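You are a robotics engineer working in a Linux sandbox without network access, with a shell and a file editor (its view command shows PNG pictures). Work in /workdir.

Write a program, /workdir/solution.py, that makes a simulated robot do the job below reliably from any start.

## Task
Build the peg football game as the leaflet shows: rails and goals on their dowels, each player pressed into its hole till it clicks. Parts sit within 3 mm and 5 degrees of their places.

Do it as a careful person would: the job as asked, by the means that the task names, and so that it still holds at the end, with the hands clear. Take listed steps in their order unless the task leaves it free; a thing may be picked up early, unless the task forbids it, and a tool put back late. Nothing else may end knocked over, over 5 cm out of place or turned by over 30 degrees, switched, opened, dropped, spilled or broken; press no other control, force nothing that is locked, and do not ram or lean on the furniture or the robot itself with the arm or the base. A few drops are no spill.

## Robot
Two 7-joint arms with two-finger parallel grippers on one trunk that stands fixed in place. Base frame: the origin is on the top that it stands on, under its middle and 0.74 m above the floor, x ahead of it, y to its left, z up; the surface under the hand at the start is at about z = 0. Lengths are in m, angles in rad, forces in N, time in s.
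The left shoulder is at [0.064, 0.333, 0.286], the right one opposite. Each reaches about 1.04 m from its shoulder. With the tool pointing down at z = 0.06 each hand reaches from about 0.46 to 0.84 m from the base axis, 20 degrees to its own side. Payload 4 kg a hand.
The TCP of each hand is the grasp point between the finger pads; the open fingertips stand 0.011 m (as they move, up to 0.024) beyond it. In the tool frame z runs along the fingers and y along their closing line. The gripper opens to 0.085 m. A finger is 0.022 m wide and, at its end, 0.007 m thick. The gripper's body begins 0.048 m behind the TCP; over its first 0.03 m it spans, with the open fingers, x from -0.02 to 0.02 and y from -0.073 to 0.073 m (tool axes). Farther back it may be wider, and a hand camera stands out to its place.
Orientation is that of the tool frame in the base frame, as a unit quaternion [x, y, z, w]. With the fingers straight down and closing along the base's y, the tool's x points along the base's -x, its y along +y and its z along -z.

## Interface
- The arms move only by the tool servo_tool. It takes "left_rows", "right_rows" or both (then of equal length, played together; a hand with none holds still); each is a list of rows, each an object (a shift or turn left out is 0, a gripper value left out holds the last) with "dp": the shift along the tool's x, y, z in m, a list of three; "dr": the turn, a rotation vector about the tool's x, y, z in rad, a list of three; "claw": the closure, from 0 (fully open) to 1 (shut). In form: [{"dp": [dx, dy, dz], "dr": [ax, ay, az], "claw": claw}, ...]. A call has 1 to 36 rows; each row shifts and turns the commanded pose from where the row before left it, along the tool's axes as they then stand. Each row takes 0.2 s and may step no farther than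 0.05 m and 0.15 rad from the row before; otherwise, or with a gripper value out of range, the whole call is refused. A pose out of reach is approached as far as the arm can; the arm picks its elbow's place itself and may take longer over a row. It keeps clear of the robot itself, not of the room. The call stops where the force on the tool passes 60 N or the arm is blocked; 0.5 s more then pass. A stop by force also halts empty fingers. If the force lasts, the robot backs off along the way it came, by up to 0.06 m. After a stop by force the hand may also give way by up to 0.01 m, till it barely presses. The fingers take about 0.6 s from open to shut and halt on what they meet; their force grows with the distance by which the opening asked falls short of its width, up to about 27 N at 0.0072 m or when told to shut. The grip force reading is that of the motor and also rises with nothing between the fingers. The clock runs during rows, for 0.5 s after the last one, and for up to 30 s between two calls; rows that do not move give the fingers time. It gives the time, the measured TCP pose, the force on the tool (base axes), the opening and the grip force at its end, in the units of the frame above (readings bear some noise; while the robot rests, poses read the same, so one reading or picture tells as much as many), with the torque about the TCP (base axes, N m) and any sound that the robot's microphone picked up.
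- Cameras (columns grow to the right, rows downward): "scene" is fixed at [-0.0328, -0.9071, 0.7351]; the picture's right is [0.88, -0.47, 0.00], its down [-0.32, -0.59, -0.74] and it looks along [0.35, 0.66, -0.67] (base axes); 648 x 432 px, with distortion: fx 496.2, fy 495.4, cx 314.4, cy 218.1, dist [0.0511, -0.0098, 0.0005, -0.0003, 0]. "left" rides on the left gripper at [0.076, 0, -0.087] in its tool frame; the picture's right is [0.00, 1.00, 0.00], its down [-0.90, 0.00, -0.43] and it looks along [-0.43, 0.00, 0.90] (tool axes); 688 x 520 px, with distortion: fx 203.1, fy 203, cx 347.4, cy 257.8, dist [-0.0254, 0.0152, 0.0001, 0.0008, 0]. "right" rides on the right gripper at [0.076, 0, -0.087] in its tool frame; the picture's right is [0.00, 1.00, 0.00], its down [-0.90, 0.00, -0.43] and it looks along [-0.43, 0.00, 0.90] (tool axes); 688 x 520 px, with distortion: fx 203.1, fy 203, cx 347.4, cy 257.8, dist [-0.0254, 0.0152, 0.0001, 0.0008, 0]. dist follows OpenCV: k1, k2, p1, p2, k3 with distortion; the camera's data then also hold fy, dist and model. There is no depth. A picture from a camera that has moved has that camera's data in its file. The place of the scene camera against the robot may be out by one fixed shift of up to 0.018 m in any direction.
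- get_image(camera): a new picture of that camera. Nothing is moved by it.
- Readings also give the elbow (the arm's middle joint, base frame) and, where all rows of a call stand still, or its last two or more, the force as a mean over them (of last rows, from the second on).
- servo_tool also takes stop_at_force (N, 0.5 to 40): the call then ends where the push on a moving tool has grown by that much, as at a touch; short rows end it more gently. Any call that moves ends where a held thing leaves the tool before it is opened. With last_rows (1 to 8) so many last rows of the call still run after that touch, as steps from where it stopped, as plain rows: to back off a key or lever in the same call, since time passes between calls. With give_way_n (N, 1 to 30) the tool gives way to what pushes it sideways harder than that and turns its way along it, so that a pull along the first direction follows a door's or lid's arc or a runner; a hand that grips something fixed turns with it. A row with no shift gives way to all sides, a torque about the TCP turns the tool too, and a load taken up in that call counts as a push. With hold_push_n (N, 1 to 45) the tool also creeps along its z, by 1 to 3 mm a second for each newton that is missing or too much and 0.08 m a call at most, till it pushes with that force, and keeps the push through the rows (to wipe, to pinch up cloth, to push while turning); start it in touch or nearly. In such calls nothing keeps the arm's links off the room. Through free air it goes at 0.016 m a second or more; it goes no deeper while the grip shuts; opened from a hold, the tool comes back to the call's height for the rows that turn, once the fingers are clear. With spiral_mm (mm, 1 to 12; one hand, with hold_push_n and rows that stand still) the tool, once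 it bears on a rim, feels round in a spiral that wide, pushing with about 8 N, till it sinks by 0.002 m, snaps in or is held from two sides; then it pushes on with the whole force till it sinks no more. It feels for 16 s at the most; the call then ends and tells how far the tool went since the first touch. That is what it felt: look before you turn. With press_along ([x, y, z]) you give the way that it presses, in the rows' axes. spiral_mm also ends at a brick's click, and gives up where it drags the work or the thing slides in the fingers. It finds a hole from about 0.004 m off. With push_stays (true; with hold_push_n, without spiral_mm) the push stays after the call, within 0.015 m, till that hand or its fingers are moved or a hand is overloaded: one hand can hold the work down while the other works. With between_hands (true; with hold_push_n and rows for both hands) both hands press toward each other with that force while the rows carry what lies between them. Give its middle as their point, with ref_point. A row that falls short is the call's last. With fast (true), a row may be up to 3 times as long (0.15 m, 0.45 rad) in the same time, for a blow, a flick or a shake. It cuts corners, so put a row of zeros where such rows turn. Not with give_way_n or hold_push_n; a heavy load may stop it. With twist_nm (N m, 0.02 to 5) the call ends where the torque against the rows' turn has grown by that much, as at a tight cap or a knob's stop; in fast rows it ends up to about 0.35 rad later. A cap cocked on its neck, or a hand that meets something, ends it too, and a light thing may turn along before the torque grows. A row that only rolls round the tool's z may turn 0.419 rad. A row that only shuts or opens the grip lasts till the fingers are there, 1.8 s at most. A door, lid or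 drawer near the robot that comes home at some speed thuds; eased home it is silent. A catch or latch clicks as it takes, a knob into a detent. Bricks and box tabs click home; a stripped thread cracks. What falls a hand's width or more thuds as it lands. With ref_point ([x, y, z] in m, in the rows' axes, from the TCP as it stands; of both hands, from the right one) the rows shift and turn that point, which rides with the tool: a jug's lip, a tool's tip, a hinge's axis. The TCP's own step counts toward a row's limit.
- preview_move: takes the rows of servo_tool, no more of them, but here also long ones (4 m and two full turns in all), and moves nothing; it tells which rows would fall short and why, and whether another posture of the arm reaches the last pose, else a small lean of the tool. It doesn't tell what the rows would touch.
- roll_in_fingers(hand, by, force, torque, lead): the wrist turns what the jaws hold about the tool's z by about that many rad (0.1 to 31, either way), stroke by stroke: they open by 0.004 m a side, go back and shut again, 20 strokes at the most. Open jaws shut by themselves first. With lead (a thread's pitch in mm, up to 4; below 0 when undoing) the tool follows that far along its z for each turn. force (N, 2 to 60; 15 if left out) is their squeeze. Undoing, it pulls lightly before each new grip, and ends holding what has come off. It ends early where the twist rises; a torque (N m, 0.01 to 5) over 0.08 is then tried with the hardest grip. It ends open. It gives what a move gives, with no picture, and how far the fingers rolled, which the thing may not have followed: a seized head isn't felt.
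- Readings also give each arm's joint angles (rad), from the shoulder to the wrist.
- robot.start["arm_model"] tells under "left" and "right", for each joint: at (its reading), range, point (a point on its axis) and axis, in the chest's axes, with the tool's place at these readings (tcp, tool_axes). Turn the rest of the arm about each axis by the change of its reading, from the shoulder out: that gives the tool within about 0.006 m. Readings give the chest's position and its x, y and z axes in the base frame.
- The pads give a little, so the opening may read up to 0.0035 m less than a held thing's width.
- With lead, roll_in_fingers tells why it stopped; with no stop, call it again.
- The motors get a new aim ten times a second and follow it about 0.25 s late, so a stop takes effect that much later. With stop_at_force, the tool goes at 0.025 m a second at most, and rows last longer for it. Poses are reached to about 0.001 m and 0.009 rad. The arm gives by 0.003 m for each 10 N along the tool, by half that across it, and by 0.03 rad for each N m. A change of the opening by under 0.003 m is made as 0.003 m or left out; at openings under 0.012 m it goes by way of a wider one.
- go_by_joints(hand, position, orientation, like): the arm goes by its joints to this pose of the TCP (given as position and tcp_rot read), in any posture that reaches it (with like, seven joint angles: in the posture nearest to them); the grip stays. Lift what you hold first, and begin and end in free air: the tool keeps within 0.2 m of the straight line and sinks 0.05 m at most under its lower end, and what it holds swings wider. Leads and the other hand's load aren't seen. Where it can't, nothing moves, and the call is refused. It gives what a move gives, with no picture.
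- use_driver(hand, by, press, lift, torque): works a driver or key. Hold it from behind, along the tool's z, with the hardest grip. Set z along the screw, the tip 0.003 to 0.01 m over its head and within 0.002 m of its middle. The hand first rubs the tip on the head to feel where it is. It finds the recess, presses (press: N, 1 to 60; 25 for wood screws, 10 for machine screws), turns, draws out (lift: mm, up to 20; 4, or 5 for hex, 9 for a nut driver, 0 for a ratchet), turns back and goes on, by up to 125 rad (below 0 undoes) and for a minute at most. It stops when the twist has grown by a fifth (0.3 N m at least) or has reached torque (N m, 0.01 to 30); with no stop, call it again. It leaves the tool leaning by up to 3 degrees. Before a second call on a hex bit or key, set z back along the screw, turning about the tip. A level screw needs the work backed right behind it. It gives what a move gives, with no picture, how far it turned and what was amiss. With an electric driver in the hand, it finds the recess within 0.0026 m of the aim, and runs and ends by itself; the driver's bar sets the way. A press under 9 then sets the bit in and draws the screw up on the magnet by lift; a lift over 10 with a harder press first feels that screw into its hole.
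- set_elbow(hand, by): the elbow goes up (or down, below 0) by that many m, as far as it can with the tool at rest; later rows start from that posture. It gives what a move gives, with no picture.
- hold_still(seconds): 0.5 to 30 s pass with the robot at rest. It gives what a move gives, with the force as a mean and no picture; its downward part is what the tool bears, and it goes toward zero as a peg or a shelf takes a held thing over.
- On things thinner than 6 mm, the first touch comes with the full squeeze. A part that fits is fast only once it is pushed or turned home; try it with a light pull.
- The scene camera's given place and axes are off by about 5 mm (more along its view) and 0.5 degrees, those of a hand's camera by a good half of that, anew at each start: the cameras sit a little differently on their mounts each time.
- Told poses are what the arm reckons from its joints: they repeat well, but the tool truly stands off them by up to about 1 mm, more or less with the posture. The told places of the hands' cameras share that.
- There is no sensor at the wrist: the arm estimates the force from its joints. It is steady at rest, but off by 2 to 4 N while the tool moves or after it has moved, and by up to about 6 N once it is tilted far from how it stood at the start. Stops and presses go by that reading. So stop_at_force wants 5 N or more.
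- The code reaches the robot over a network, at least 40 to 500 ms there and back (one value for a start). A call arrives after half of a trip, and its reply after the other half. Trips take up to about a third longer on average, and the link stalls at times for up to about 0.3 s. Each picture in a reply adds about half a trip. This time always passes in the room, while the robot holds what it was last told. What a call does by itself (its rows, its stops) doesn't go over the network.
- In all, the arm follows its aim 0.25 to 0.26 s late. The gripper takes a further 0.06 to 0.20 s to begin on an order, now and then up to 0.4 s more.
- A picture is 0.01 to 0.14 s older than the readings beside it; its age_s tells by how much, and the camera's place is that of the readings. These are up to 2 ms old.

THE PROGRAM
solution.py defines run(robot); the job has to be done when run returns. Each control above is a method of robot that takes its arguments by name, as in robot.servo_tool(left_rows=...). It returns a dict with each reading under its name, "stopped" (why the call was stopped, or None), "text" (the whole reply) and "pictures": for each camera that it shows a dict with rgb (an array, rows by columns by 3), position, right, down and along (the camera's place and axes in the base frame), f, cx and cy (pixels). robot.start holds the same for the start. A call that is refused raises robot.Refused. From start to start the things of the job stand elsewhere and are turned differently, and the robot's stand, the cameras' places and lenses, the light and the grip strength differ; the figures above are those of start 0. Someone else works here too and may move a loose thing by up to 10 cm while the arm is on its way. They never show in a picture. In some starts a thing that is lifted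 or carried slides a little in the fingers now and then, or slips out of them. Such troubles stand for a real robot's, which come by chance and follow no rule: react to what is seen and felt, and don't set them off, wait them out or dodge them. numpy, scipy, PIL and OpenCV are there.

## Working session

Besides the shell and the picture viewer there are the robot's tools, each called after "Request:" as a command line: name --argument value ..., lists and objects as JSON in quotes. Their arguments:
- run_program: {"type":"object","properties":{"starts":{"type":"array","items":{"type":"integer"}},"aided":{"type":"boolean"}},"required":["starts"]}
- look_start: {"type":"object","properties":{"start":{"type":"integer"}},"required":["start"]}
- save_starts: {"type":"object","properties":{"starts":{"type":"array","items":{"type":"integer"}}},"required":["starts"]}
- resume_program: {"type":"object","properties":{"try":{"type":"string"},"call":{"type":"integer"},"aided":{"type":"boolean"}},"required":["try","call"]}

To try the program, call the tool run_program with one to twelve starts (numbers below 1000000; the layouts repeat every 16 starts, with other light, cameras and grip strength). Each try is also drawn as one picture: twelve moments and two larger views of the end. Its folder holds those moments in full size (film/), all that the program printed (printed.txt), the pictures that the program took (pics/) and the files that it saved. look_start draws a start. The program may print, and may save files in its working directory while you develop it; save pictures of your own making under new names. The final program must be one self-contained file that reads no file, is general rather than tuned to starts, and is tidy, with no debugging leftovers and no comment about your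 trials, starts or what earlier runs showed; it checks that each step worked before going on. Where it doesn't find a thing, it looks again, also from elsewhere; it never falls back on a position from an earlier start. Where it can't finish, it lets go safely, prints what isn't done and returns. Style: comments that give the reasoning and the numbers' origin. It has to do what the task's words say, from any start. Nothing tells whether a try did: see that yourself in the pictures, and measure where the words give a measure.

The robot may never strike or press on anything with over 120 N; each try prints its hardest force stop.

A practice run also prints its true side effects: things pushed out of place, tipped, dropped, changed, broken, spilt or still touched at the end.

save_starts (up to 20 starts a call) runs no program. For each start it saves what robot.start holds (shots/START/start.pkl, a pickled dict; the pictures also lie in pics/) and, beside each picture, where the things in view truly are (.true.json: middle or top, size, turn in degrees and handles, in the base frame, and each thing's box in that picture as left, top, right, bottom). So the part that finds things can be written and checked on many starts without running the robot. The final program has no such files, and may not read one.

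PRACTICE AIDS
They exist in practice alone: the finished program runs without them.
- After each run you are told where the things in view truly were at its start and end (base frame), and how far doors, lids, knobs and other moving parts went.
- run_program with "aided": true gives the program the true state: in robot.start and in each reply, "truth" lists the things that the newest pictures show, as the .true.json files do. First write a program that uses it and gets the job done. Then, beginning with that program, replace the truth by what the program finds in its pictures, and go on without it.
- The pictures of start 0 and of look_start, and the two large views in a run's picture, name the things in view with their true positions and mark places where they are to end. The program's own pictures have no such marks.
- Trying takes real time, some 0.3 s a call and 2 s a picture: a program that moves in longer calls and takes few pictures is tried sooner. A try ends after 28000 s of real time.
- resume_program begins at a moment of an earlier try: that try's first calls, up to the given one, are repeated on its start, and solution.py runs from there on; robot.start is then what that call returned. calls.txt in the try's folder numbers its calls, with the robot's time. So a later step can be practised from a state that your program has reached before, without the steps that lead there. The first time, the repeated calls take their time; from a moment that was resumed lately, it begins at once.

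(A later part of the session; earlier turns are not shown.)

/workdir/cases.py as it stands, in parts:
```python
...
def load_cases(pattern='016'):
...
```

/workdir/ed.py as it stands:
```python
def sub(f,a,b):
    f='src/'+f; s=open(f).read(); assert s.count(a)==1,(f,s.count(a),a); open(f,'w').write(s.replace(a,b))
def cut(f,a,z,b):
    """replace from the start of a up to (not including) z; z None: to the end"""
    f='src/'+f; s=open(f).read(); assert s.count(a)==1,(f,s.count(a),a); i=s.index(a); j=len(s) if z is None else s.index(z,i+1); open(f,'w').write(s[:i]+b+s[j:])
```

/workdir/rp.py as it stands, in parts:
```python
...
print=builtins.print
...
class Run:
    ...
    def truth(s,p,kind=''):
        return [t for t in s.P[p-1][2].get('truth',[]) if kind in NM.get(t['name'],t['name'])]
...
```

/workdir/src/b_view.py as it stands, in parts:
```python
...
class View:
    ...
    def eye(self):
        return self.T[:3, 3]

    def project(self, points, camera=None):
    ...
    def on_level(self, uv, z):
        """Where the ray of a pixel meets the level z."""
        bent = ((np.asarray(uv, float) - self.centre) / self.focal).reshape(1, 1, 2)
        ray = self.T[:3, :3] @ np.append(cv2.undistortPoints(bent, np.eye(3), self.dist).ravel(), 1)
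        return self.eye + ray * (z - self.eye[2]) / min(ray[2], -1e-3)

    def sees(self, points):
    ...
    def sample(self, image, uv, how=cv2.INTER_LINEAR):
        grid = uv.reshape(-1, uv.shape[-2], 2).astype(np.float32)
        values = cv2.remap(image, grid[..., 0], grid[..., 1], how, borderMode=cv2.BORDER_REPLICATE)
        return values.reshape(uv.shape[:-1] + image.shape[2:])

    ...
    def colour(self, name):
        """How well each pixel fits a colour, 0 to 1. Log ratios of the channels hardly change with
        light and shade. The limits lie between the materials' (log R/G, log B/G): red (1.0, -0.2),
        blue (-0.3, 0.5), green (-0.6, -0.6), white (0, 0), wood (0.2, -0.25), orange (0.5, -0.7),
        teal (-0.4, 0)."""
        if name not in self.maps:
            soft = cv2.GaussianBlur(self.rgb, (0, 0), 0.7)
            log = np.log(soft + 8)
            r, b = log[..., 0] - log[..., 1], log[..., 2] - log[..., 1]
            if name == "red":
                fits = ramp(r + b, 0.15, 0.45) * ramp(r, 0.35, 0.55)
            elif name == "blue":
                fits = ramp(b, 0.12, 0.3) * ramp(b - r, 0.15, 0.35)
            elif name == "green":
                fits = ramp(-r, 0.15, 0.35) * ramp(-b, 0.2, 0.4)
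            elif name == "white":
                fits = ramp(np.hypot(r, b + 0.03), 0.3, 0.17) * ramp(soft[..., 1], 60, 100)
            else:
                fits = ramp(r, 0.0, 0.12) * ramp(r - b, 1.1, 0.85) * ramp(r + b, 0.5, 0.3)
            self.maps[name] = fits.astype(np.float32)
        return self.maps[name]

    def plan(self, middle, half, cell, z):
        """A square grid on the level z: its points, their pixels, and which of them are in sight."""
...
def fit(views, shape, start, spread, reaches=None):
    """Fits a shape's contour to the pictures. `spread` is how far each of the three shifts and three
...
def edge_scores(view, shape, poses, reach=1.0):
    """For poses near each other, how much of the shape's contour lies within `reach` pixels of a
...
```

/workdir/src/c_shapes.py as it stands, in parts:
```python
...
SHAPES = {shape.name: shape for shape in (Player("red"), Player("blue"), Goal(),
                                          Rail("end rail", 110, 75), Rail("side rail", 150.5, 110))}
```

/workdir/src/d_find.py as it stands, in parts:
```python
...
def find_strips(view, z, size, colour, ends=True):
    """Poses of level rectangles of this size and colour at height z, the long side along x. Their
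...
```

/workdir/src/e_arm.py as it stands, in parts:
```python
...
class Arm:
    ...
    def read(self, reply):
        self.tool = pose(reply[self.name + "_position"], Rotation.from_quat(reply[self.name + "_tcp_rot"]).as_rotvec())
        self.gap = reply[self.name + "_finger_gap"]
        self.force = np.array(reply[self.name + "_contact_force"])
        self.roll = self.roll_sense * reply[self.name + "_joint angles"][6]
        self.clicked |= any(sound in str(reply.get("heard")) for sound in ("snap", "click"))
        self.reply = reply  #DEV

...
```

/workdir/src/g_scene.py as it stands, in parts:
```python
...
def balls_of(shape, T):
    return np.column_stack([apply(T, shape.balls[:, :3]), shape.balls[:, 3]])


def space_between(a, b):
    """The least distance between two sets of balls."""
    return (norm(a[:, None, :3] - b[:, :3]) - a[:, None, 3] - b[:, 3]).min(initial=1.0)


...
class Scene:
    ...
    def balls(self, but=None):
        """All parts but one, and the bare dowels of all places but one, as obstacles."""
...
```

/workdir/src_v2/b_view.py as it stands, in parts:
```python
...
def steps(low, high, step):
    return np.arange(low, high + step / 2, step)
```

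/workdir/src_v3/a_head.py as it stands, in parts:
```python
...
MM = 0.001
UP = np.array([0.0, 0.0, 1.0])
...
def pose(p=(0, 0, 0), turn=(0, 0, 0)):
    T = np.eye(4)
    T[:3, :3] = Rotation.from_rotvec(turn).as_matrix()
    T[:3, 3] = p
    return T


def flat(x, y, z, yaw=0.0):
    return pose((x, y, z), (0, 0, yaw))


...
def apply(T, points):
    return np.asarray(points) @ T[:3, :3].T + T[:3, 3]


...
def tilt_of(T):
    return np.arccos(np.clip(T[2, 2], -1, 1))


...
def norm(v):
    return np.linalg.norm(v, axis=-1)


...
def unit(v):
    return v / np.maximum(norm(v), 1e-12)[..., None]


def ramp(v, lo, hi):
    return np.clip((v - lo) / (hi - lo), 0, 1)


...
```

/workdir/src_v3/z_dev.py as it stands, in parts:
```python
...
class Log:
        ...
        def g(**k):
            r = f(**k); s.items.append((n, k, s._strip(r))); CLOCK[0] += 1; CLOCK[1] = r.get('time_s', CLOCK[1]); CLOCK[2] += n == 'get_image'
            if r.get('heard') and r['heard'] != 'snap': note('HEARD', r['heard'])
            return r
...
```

View /workdir/v/a.png

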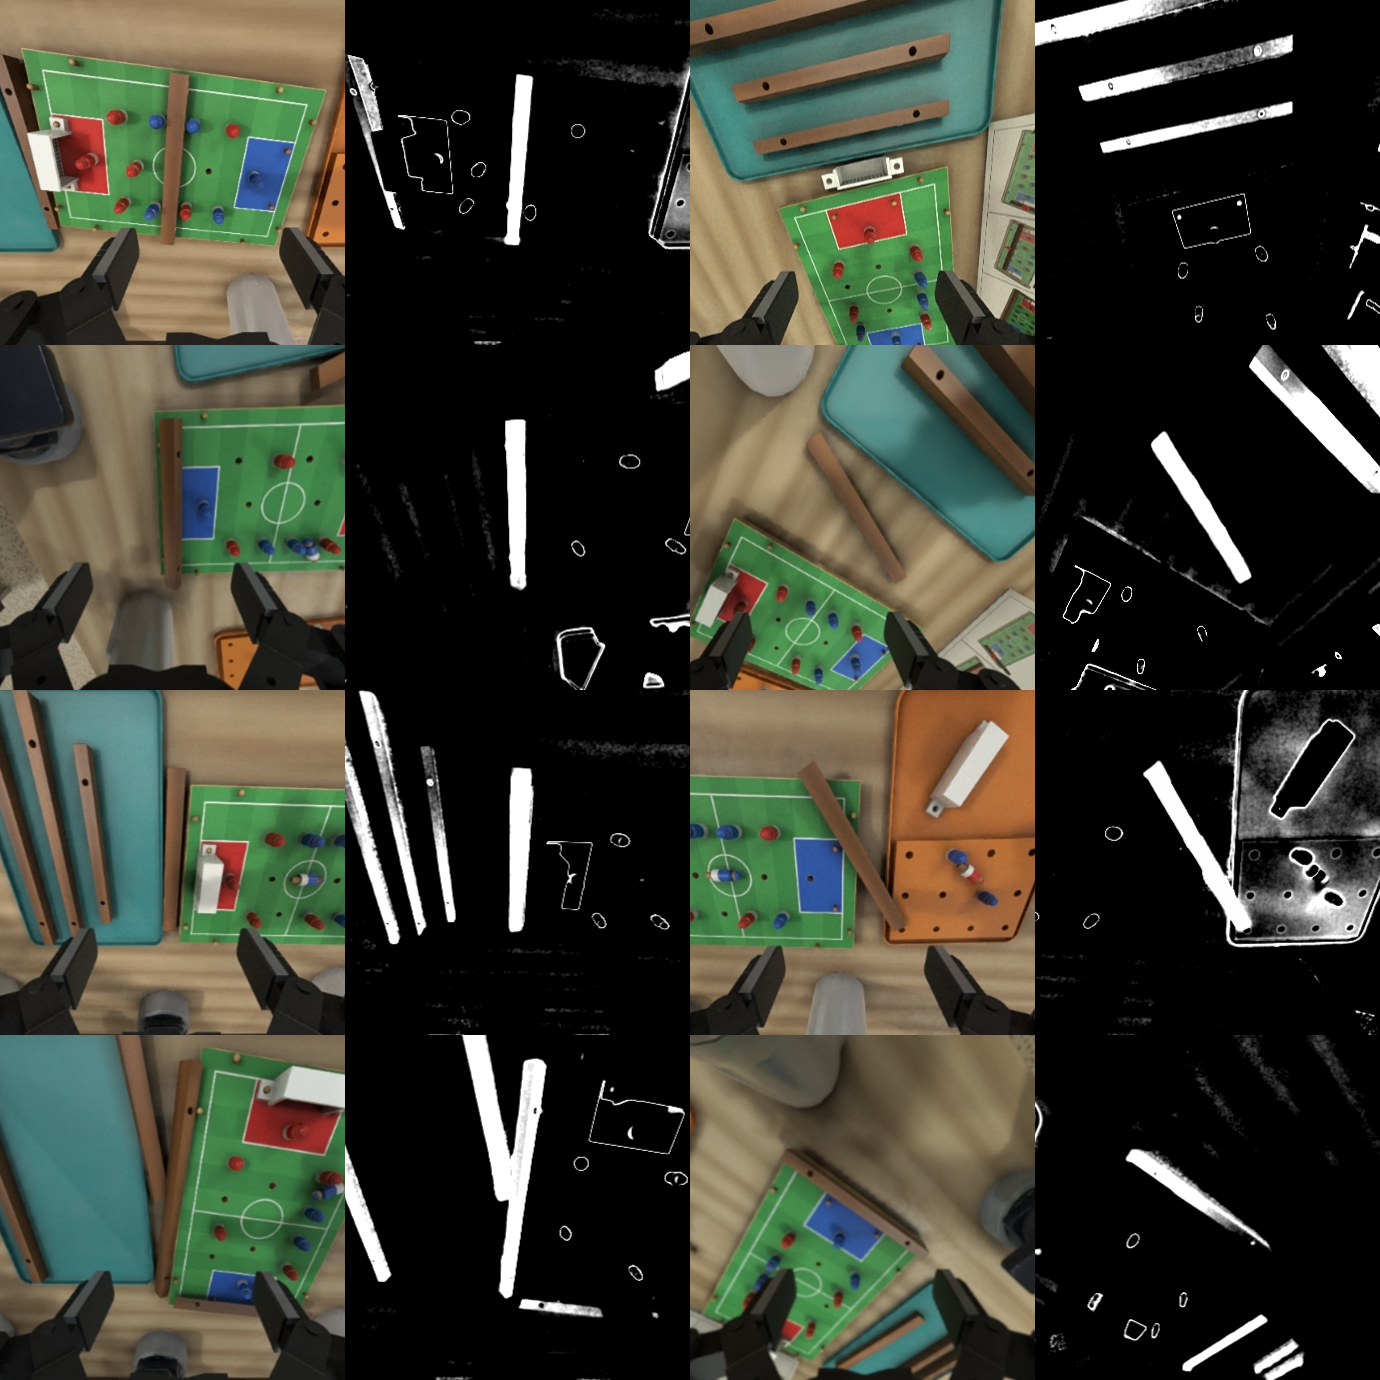

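```bash
cd /workdir && cat > /tmp/e.py <<'E'
from ed import *
sub('b_view.py','''                fits = ramp(r, 0.0, 0.12) * ramp(r - b, 1.1, 0.85) * ramp(r + b, 0.5, 0.3)
''','''                fits = ramp(r, 0.0, 0.12) * ramp(r - b, 1.1, 0.85) * ramp(r + b, 0.5, 0.3)
            if name == "brown":
                table = np.median(np.append(r[(fits > 0.5) & (soft[..., 1] > 70)], 0.15))
                fits *= 0.3 + 0.7 * ramp(r - table, 0.03, 0.1)
''')
sub('b_view.py','''        teal (-0.4, 0)."""''','''        teal (-0.4, 0). The rails' brown is wood that is redder than the table, except in a glare."""''')
E
python3 /tmp/e.py
cat > ff.py <<'E'
def marks(shape):
    """size, colour, the point of the part behind the strip's middle, rolls, pitch"""
    if shape.sort=='player':
        return [((15,8),'white',(0,0,4),(-90,90,-60,60),0),((14,14),shape.colour,(0,0,20),(0,),0)]
    if shape.sort=='goal':
        return [((60,w),'white',(0,0,20),range(0,360,20),8) for w in (24,42)]
    L=shape.size[0]/MM
    return [((L-20,w),'brown',(0,0,10),range(0,180,20),60) for w in (14,20)]

LEVELS=steps(5,65,5)*MM
def guesses(views,view,shape,strip,size,point,rolls,slope):
    ends=view.project(apply(strip,[(-size[0]/2,0,0),(size[0]/2,0,0)]))
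    a,b=(np.array([view.on_level(uv,z) for z in LEVELS]) for uv in ends)
    i,j=np.nonzero(np.abs(LEVELS[:,None]-LEVELS)<=slope+1e-6)
    x=unit(b[j]-a[i]); y=unit(np.cross(UP,x))
    F=np.tile(np.eye(4),(len(i),1,1)); F[:,:3,0],F[:,:3,1],F[:,:3,2],F[:,:3,3]=x,y,np.cross(x,y),(a[i]+b[j])/2
    side={'player':2,'goal':5,'rail':2.5}[shape.sort]*MM
    F=np.concatenate([F@pose((0,s*side,0)) for s in (-2,-1,0,1,2)])
    best=[]
    for roll in rolls:
        P=F@pose(turn=(np.radians(roll),0,0))@flat(0,0,0,np.pi/2*(shape.sort=='goal'))@pose(-np.array(point)*MM)
        s=likeness(views,shape,P,2.0 if shape.sort!='player' else 1.5)
        k=s.argmax(); best.append((s[k],P[k]))
    return sorted(best,key=lambda b:-b[0])

def patches(shape,upright):
    if shape.sort=='player': return [(shape.colour,[(0,0,z) for z in ((15,18,21) if upright else (12,15,18))])]+[('white',[(0,0,3),(0,0,5)])]*(not upright)
    if shape.sort=='goal': return [('white',[(x,y,z) for x in(-7,7) for y in (-29,29) for z in (6,34)])]
    return [('brown',[(x,0,10) for x in np.linspace(-.47,.47,12)*shape.size[0]/MM])]

def tint(view,shape,P):
    mid=P[len(P)//2]; s=np.ones(len(P))
    for colour,pts in patches(shape,tilt_of(mid)<0.6):
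        pts=np.array(pts)*MM; pts=pts[view.sees(apply(mid,pts))]
        if not len(pts): return 0*s
        s*=view.sample(view.colour(colour),view.project(pts@P[:,:3,:3].transpose(0,2,1)+P[:,None,:3,3])).mean(1)
    return s

def likeness(views,shape,P,reach):
    return np.mean([edge_scores(v,shape,P,reach)*np.sqrt(tint(v,shape,P)) for v in views],0)

def find_fallen(views,shape,known):
    G=[]
    for view in views:
        for size,colour,point,rolls,slope in marks(shape):
            size=np.array(size)*MM
            for strip in find_strips(view,0.03,size,colour,shape.sort=='player'):
                G+=guesses(views,view,shape,strip,size,point,rolls,slope*MM)[:2]
    G=[g for g in sorted(G,key=lambda g:-g[0]) if space_between(balls_of(shape,g[1]),known)>-0.004 or shape.sort=='rail' and np.median(norm(balls_of(shape,g[1])[:,None,:3]-known[:,:3]).min(1))>0.010]
    out=[]
    turn=0.03 if shape.sort=='rail' else 0.1
    for s,T in G[:10]:
        if shape.sort=='rail':
            T=fit(views,shape,T,(0.001,0.003,0.003,0.15,turn,turn)).T
            P=np.array([T@pose((x,0,0)) for x in steps(-70,70,1)*MM]); T=P[likeness(views,shape,P,1.0).argmax()]
        f=fit(views,shape,T,(0.003,0.003,0.003,0.15,turn,turn))
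        out.append((likeness(views,shape,f.T[None],1.0)[0],f,s))
    return sorted(out,key=lambda o:-o[0]*o[1].share)
E
cat > t10.py <<'E'
exec(open('cases.py').read().split("if __name__")[0]); exec(open('ff.py').read())
import time
cv2.setNumThreads(1)
C=load_cases(); kind=sys.argv[1]; only=list(map(int,sys.argv[2:]))
MID={'player':11.5,'goal':20,'rail':10}
for k,c in enumerate(C):
    if kind in c['name'] and (not only or k in only):
        shape=SHAPES[c['name']]; V=[c['R'].view(p) for p in c['ps']]; t0=time.time()
        out=find_fallen(V,shape,c['scene'].balls())
        TT=[t for p in c['ps'] for t in c['R'].truth(p,c['name'])]
        def d(f):
            m=apply(f.T,(0,0,MID[shape.sort]*MM)); t=min(TT,key=lambda t:norm(m-t['centre']),default=None)
            return (99,0,0) if t is None else (round(norm(m-t['centre'])/MM,1),t['tilt'],round(np.degrees(tilt_of(f.T))))
        s=f"{k} {c['name']} {time.time()-t0:.0f}s "
        if out:
            l,f,_=out[0]; s+=f"best like {l:.2f} share {f.share:.2f}/{f.count} err {d(f)} "+('' if c['t'] and norm(apply(f.T,(0,0,MID[shape.sort]*MM))-c['t']['centre'])<0.006 else 'OTHER ')
            bad=[(l,f) for l,f,_ in out if d(f)[0]>6]
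            if bad: s+=f"| worst false {bad[0][0]:.2f} {bad[0][1].share:.2f}/{bad[0][1].count} {d(bad[0][1])}"
        print(s,flush=True)
E
export OMP_NUM_THREADS=1 OPENBLAS_NUM_THREADS=1; (timeout 560 python3 t10.py player > /tmp/p.txt 2>&1 &  timeout 560 python3 t10.py goal > /tmp/g.txt 2>&1; wait); cat /tmp/p.txt /tmp/g.txt
```

```text
0 red player 2s best like 0.73 share 0.76/201 err (0.6, 90, 90) | worst false 0.61 0.52/201 (8.7, 90, 5)
1 blue player 2s best like 0.85 share 0.80/201 err (1.3, 90, 97) | worst false 0.64 0.51/196 (46.2, 0, 2)
2 blue player 2s best like 0.91 share 0.79/201 err (105.0, 0, 92) OTHER | worst false 0.91 0.79/201 (105.0, 0, 92)
6 red player 2s best like 0.90 share 0.76/201 err (1.1, 1, 1) | worst false 0.54 0.55/170 (18.0, 0, 5)
7 blue player 2s best like 0.90 share 0.88/201 err (1.0, 90, 89) | worst false 0.52 0.46/201 (57.7, 0, 3)
8 blue player 2s best like 0.81 share 0.76/201 err (2.3, 2, 3) | worst false 0.56 0.57/170 (37.2, 0, 16)
14 red player 1s best like 0.86 share 0.80/201 err (1.3, 90, 96) | worst false 0.76 0.70/170 (6.2, 90, 10)
15 blue player 1s best like 0.84 share 0.82/201 err (0.4, 90, 91) | worst false 0.60 0.58/201 (8.2, 90, 57)
16 blue player 2s best like 0.87 share 0.88/201 err (2.0, 90, 90) | worst false 0.83 0.70/201 (6.6, 90, 2)
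22 red player 2s best like 0.77 share 0.81/170 err (1.5, 0, 2) | worst false 0.21 0.47/43 (264.6, 0, 59)
23 blue player 2s best like 0.70 share 0.73/201 err (1.9, 0, 2) | worst false 0.46 0.48/201 (22.5, 0, 3)
24 blue player 2s best like 0.81 share 0.75/201 err (1.8, 1, 1) | worst false 0.68 0.66/170 (8.4, 0, 12)
29 red player 2s best like 0.88 share 0.84/201 err (1.6, 90, 96) | worst false 0.79 0.72/170 (7.0, 90, 11)
30 blue player 2s best like 0.88 share 0.84/201 err (0.9, 90, 88) | worst false 0.80 0.51/170 (6.3, 90, 2)
31 blue player 2s best like 0.92 share 0.74/201 err (106.3, 90, 1) OTHER | worst false 0.92 0.74/201 (106.3, 90, 1)
37 red player 2s best like 0.86 share 0.85/170 err (1.0, 0, 3) | worst false 0.52 0.53/170 (15.4, 3, 7)
38 blue player 2s best like 0.88 share 0.92/201 err (0.6, 90, 85) | worst false 0.81 0.66/170 (6.8, 90, 4)
39 blue player 2s best like 0.87 share 0.91/201 err (1.1, 90, 84) | worst false 0.85 0.69/170 (8.1, 90, 5)
45 red player 2s best like 0.76 share 0.86/201 err (0.6, 90, 94) | worst false 0.64 0.61/201 (6.3, 90, 47)
46 blue player 2s best like 0.90 share 0.94/201 err (0.4, 90, 91) | worst false 0.57 0.58/201 (6.3, 90, 56)
47 blue player 2s best like 0.91 share 0.89/201 err (1.1, 90, 91) OTHER | worst false 0.92 0.84/170 (36.0, 90, 2)
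53 red player 2s best like 0.86 share 0.87/201 err (1.2, 90, 90) | worst false 0.69 0.60/170 (6.5, 90, 8)
54 blue player 2s best like 0.84 share 0.87/201 err (1.9, 90, 78) | worst false 0.77 0.62/201 (6.2, 90, 3)
55 blue player 2s best like 0.83 share 0.77/201 err (1.7, 90, 91) OTHER 
60 red player 2s best like 0.71 share 0.74/201 err (0.5, 90, 94) | worst false 0.62 0.52/170 (6.8, 90, 5)
61 blue player 1s best like 0.85 share 0.79/201 err (0.7, 90, 95) | worst false 0.75 0.66/170 (6.2, 90, 2)
67 red player 2s best like 0.87 share 0.92/201 err (1.1, 90, 91) | worst false 0.78 0.59/170 (7.1, 90, 6)
68 blue player 2s best like 0.88 share 0.72/201 err (1.8, 0, 2) | worst false 0.00 0.54/201 (149.4, 0, 95)
69 blue player 2s best like 0.90 share 0.94/201 err (50.4, 0, 90) OTHER | worst false 0.90 0.94/201 (50.4, 0, 90)
75 red player 2s best like 0.79 share 0.95/201 err (1.5, 90, 87) | worst false 0.70 0.58/170 (7.2, 90, 5)
76 blue player 2s best like 0.82 share 0.89/201 err (0.5, 90, 92) | worst false 0.65 0.62/201 (10.6, 90, 49)
77 blue player 2s best like 0.85 share 0.86/170 err (196.0, 90, 19) OTHER | worst false 0.85 0.86/170 (196.0, 90, 19)
83 red player 2s best like 0.65 share 0.81/201 err (0.6, 90, 94) | worst false 0.42 0.44/167 (257.3, 1, 10)
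84 blue player 2s best like 0.83 share 0.84/201 err (1.0, 90, 91) | worst false 0.58 0.55/201 (10.6, 90, 53)
3 goal 12s best like 0.85 share 0.92/427 err (0.7, 0, 0) 
9 goal 12s best like 0.85 share 0.87/433 err (0.9, 0, 0) | worst false 0.48 0.41/236 (249.0, 0, 100)
17 goal 13s best like 0.78 share 0.79/543 err (0.9, 37, 36) | worst false 0.58 0.65/434 (6.8, 37, 24)
18 goal 15s best like 0.86 share 0.89/532 err (1.1, 90, 94) | worst false 0.57 0.48/433 (8.0, 90, 20)
25 goal 15s best like 0.91 share 0.90/411 err (0.3, 0, 0) 
32 goal 14s best like 0.78 share 0.82/490 err (0.5, 180, 179) | worst false 0.71 0.60/427 (30.8, 180, 24)
33 goal 12s best like 0.88 share 0.91/429 err (1.1, 0, 0) 
40 goal 12s best like 0.87 share 0.87/444 err (1.8, 69, 70) | worst false 0.64 0.56/460 (7.9, 69, 85)
48 goal 13s best like 0.89 share 0.89/394 err (1.1, 0, 1) 
49 goal 12s best like 0.88 share 0.88/432 err (0.8, 0, 1) 
56 goal 13s best like 0.92 share 0.89/423 err (0.4, 6, 6) | worst false 0.60 0.57/424 (6.7, 6, 19)
62 goal 11s best like 0.93 share 0.94/418 err (0.7, 5, 5) | worst false 0.54 0.46/500 (7.5, 5, 173)
70 goal 11s best like 0.87 share 0.93/421 err (1.1, 0, 0) 
78 goal 13s best like 0.90 share 0.88/474 err (1.6, 90, 93) | worst false 0.51 0.46/480 (34.9, 90, 64)
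79 goal 12s best like 0.84 share 0.86/427 err (0.9, 0, 0) | worst false 0.41 0.36/328 (181.3, 90, 77)
85 goal 13s best like 0.86 share 0.89/434 err (1.1, 0, 0) | worst false 0.49 0.50/373 (249.4, 0, 102)
```

```bash
cd /workdir && export OMP_NUM_THREADS=1 OPENBLAS_NUM_THREADS=1; (timeout 1700 python3 t10.py "end rail" > /tmp/p.txt 2>&1 &  timeout 1700 python3 t10.py "side rail" > /tmp/g.txt 2>&1; wait); cat /tmp/p.txt /tmp/g.txt
```

```text
Still running in the background as job /tmp/bash_jobs.1000/2198c6691d12 (pid 8195).
```

```bash
cd /workdir && cat /tmp/p.txt | tail -60; echo ------; cat /tmp/g.txt | tail -60; cat /tmp/bash_jobs.1000/2198c6691d12/stderr | tail
```

```text
4 end rail 33s best like 0.87 share 0.96/348 err (99, 0, 0) OTHER | worst false 0.87 0.96/348 (99, 0, 0)
10 end rail 34s best like 0.89 share 0.99/350 err (1.4, 0, 0) 
11 end rail 28s best like 0.85 share 0.94/350 err (1.4, 90, 89) 
19 end rail 29s best like 0.87 share 0.99/350 err (0.8, 0, 180) 
26 end rail 29s best like 0.88 share 0.92/350 err (0.8, 179, 3) | worst false 0.65 0.71/342 (69.8, 0, 111)
34 end rail 28s best like 0.90 share 0.99/352 err (0.8, 0, 179) | worst false 0.69 0.73/341 (111.3, 0, 103)
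41 end rail 26s best like 0.80 share 0.90/350 err (1.2, 90, 89) 
42 end rail 26s best like 0.65 share 0.88/348 err (1.3, 0, 0) | worst false 0.56 0.61/350 (12.0, 0, 95)
50 end rail 31s best like 0.89 share 0.99/350 err (0.5, 0, 1) 
57 end rail 30s best like 0.88 share 1.00/350 err (0.8, 0, 1) | worst false 0.75 0.79/350 (47.0, 0, 104)
63 end rail 26s best like 0.81 share 0.94/328 err (1.5, 0, 178) OTHER | worst false 0.72 0.72/401 (111.9, 0, 60)
64 end rail 24s best like 0.70 share 0.86/457 err (1.2, 52, 53) | worst false 0.53 0.48/351 (17.2, 52, 76)
71 end rail 24s best like 0.60 share 0.85/376 err (1.2, 90, 87) | worst false 0.63 0.62/253 (61.5, 0, 56)
72 end rail 30s best like 0.88 share 0.99/350 err (1.5, 0, 0) 
80 end rail 20s best like 0.70 share 0.61/337 err (236.8, 4, 141) OTHER | worst false 0.70 0.61/337 (236.8, 4, 141)
86 end rail 29s best like 0.89 share 0.89/358 err (0.9, 90, 94) 
87 end rail 28s best like 0.73 share 0.90/352 err (0.8, 90, 91) 
------
5 side rail 41s best like 0.90 share 0.98/434 err (99, 0, 0) OTHER | worst false 0.90 0.98/434 (99, 0, 0)
12 side rail 39s best like 0.80 share 0.91/365 err (1.1, 91, 93) | worst false 0.69 0.63/291 (20.2, 0, 8)
13 side rail 37s best like 0.89 share 0.97/263 err (1.4, 91, 92) OTHER | worst false 0.57 0.63/399 (26.7, 91, 129)
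20 side rail 41s best like 0.87 share 0.90/432 err (1.0, 99, 99) 
21 side rail 34s best like 0.83 share 0.96/434 err (0.4, 0, 1) 
27 side rail 43s best like 0.79 share 0.98/434 err (0.7, 0, 5) OTHER | worst false 0.67 0.65/432 (7.3, 0, 66)
28 side rail 42s best like 0.85 share 0.97/434 err (1.1, 0, 179) 
35 side rail 43s best like 0.88 share 0.95/434 err (0.9, 90, 87) 
36 side rail 40s best like 0.85 share 0.87/399 err (0.8, 90, 91) OTHER 
43 side rail 37s best like 0.78 share 0.97/403 err (2.1, 0, 174) OTHER 
44 side rail 38s best like 0.89 share 0.93/404 err (2.4, 20, 14) | worst false 0.79 0.66/402 (9.1, 20, 20)
51 side rail 37s best like 0.88 share 0.98/434 err (0.7, 0, 1) 
52 side rail 39s best like 0.88 share 0.98/387 err (1.3, 0, 2) OTHER | worst false 0.66 0.69/525 (7.6, 0, 55)
58 side rail 32s best like 0.86 share 0.85/420 err (1.0, 90, 91) | worst false 0.51 0.47/314 (59.3, 0, 38)
59 side rail 32s best like 0.82 share 0.93/436 err (1.1, 0, 180) 
65 side rail 36s best like 0.65 share 0.66/434 err (0.9, 39, 80) 
66 side rail 39s best like 0.88 share 0.98/434 err (0.7, 0, 0) 
73 side rail 44s best like 0.83 share 0.93/434 err (1.1, 8, 8) | worst false 0.59 0.63/581 (6.5, 8, 54)
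74 side rail 36s best like 0.91 share 0.98/436 err (1.0, 0, 180) 
81 side rail 41s best like 0.85 share 0.98/436 err (0.5, 2, 2) 
82 side rail 40s best like 0.85 share 0.99/343 err (2.4, 2, 178) OTHER 
88 side rail 37s best like 0.68 share 0.88/434 err (1.0, 100, 82) 
89 side rail 35s best like 0.87 share 0.97/434 err (1.4, 0, 1) 
```

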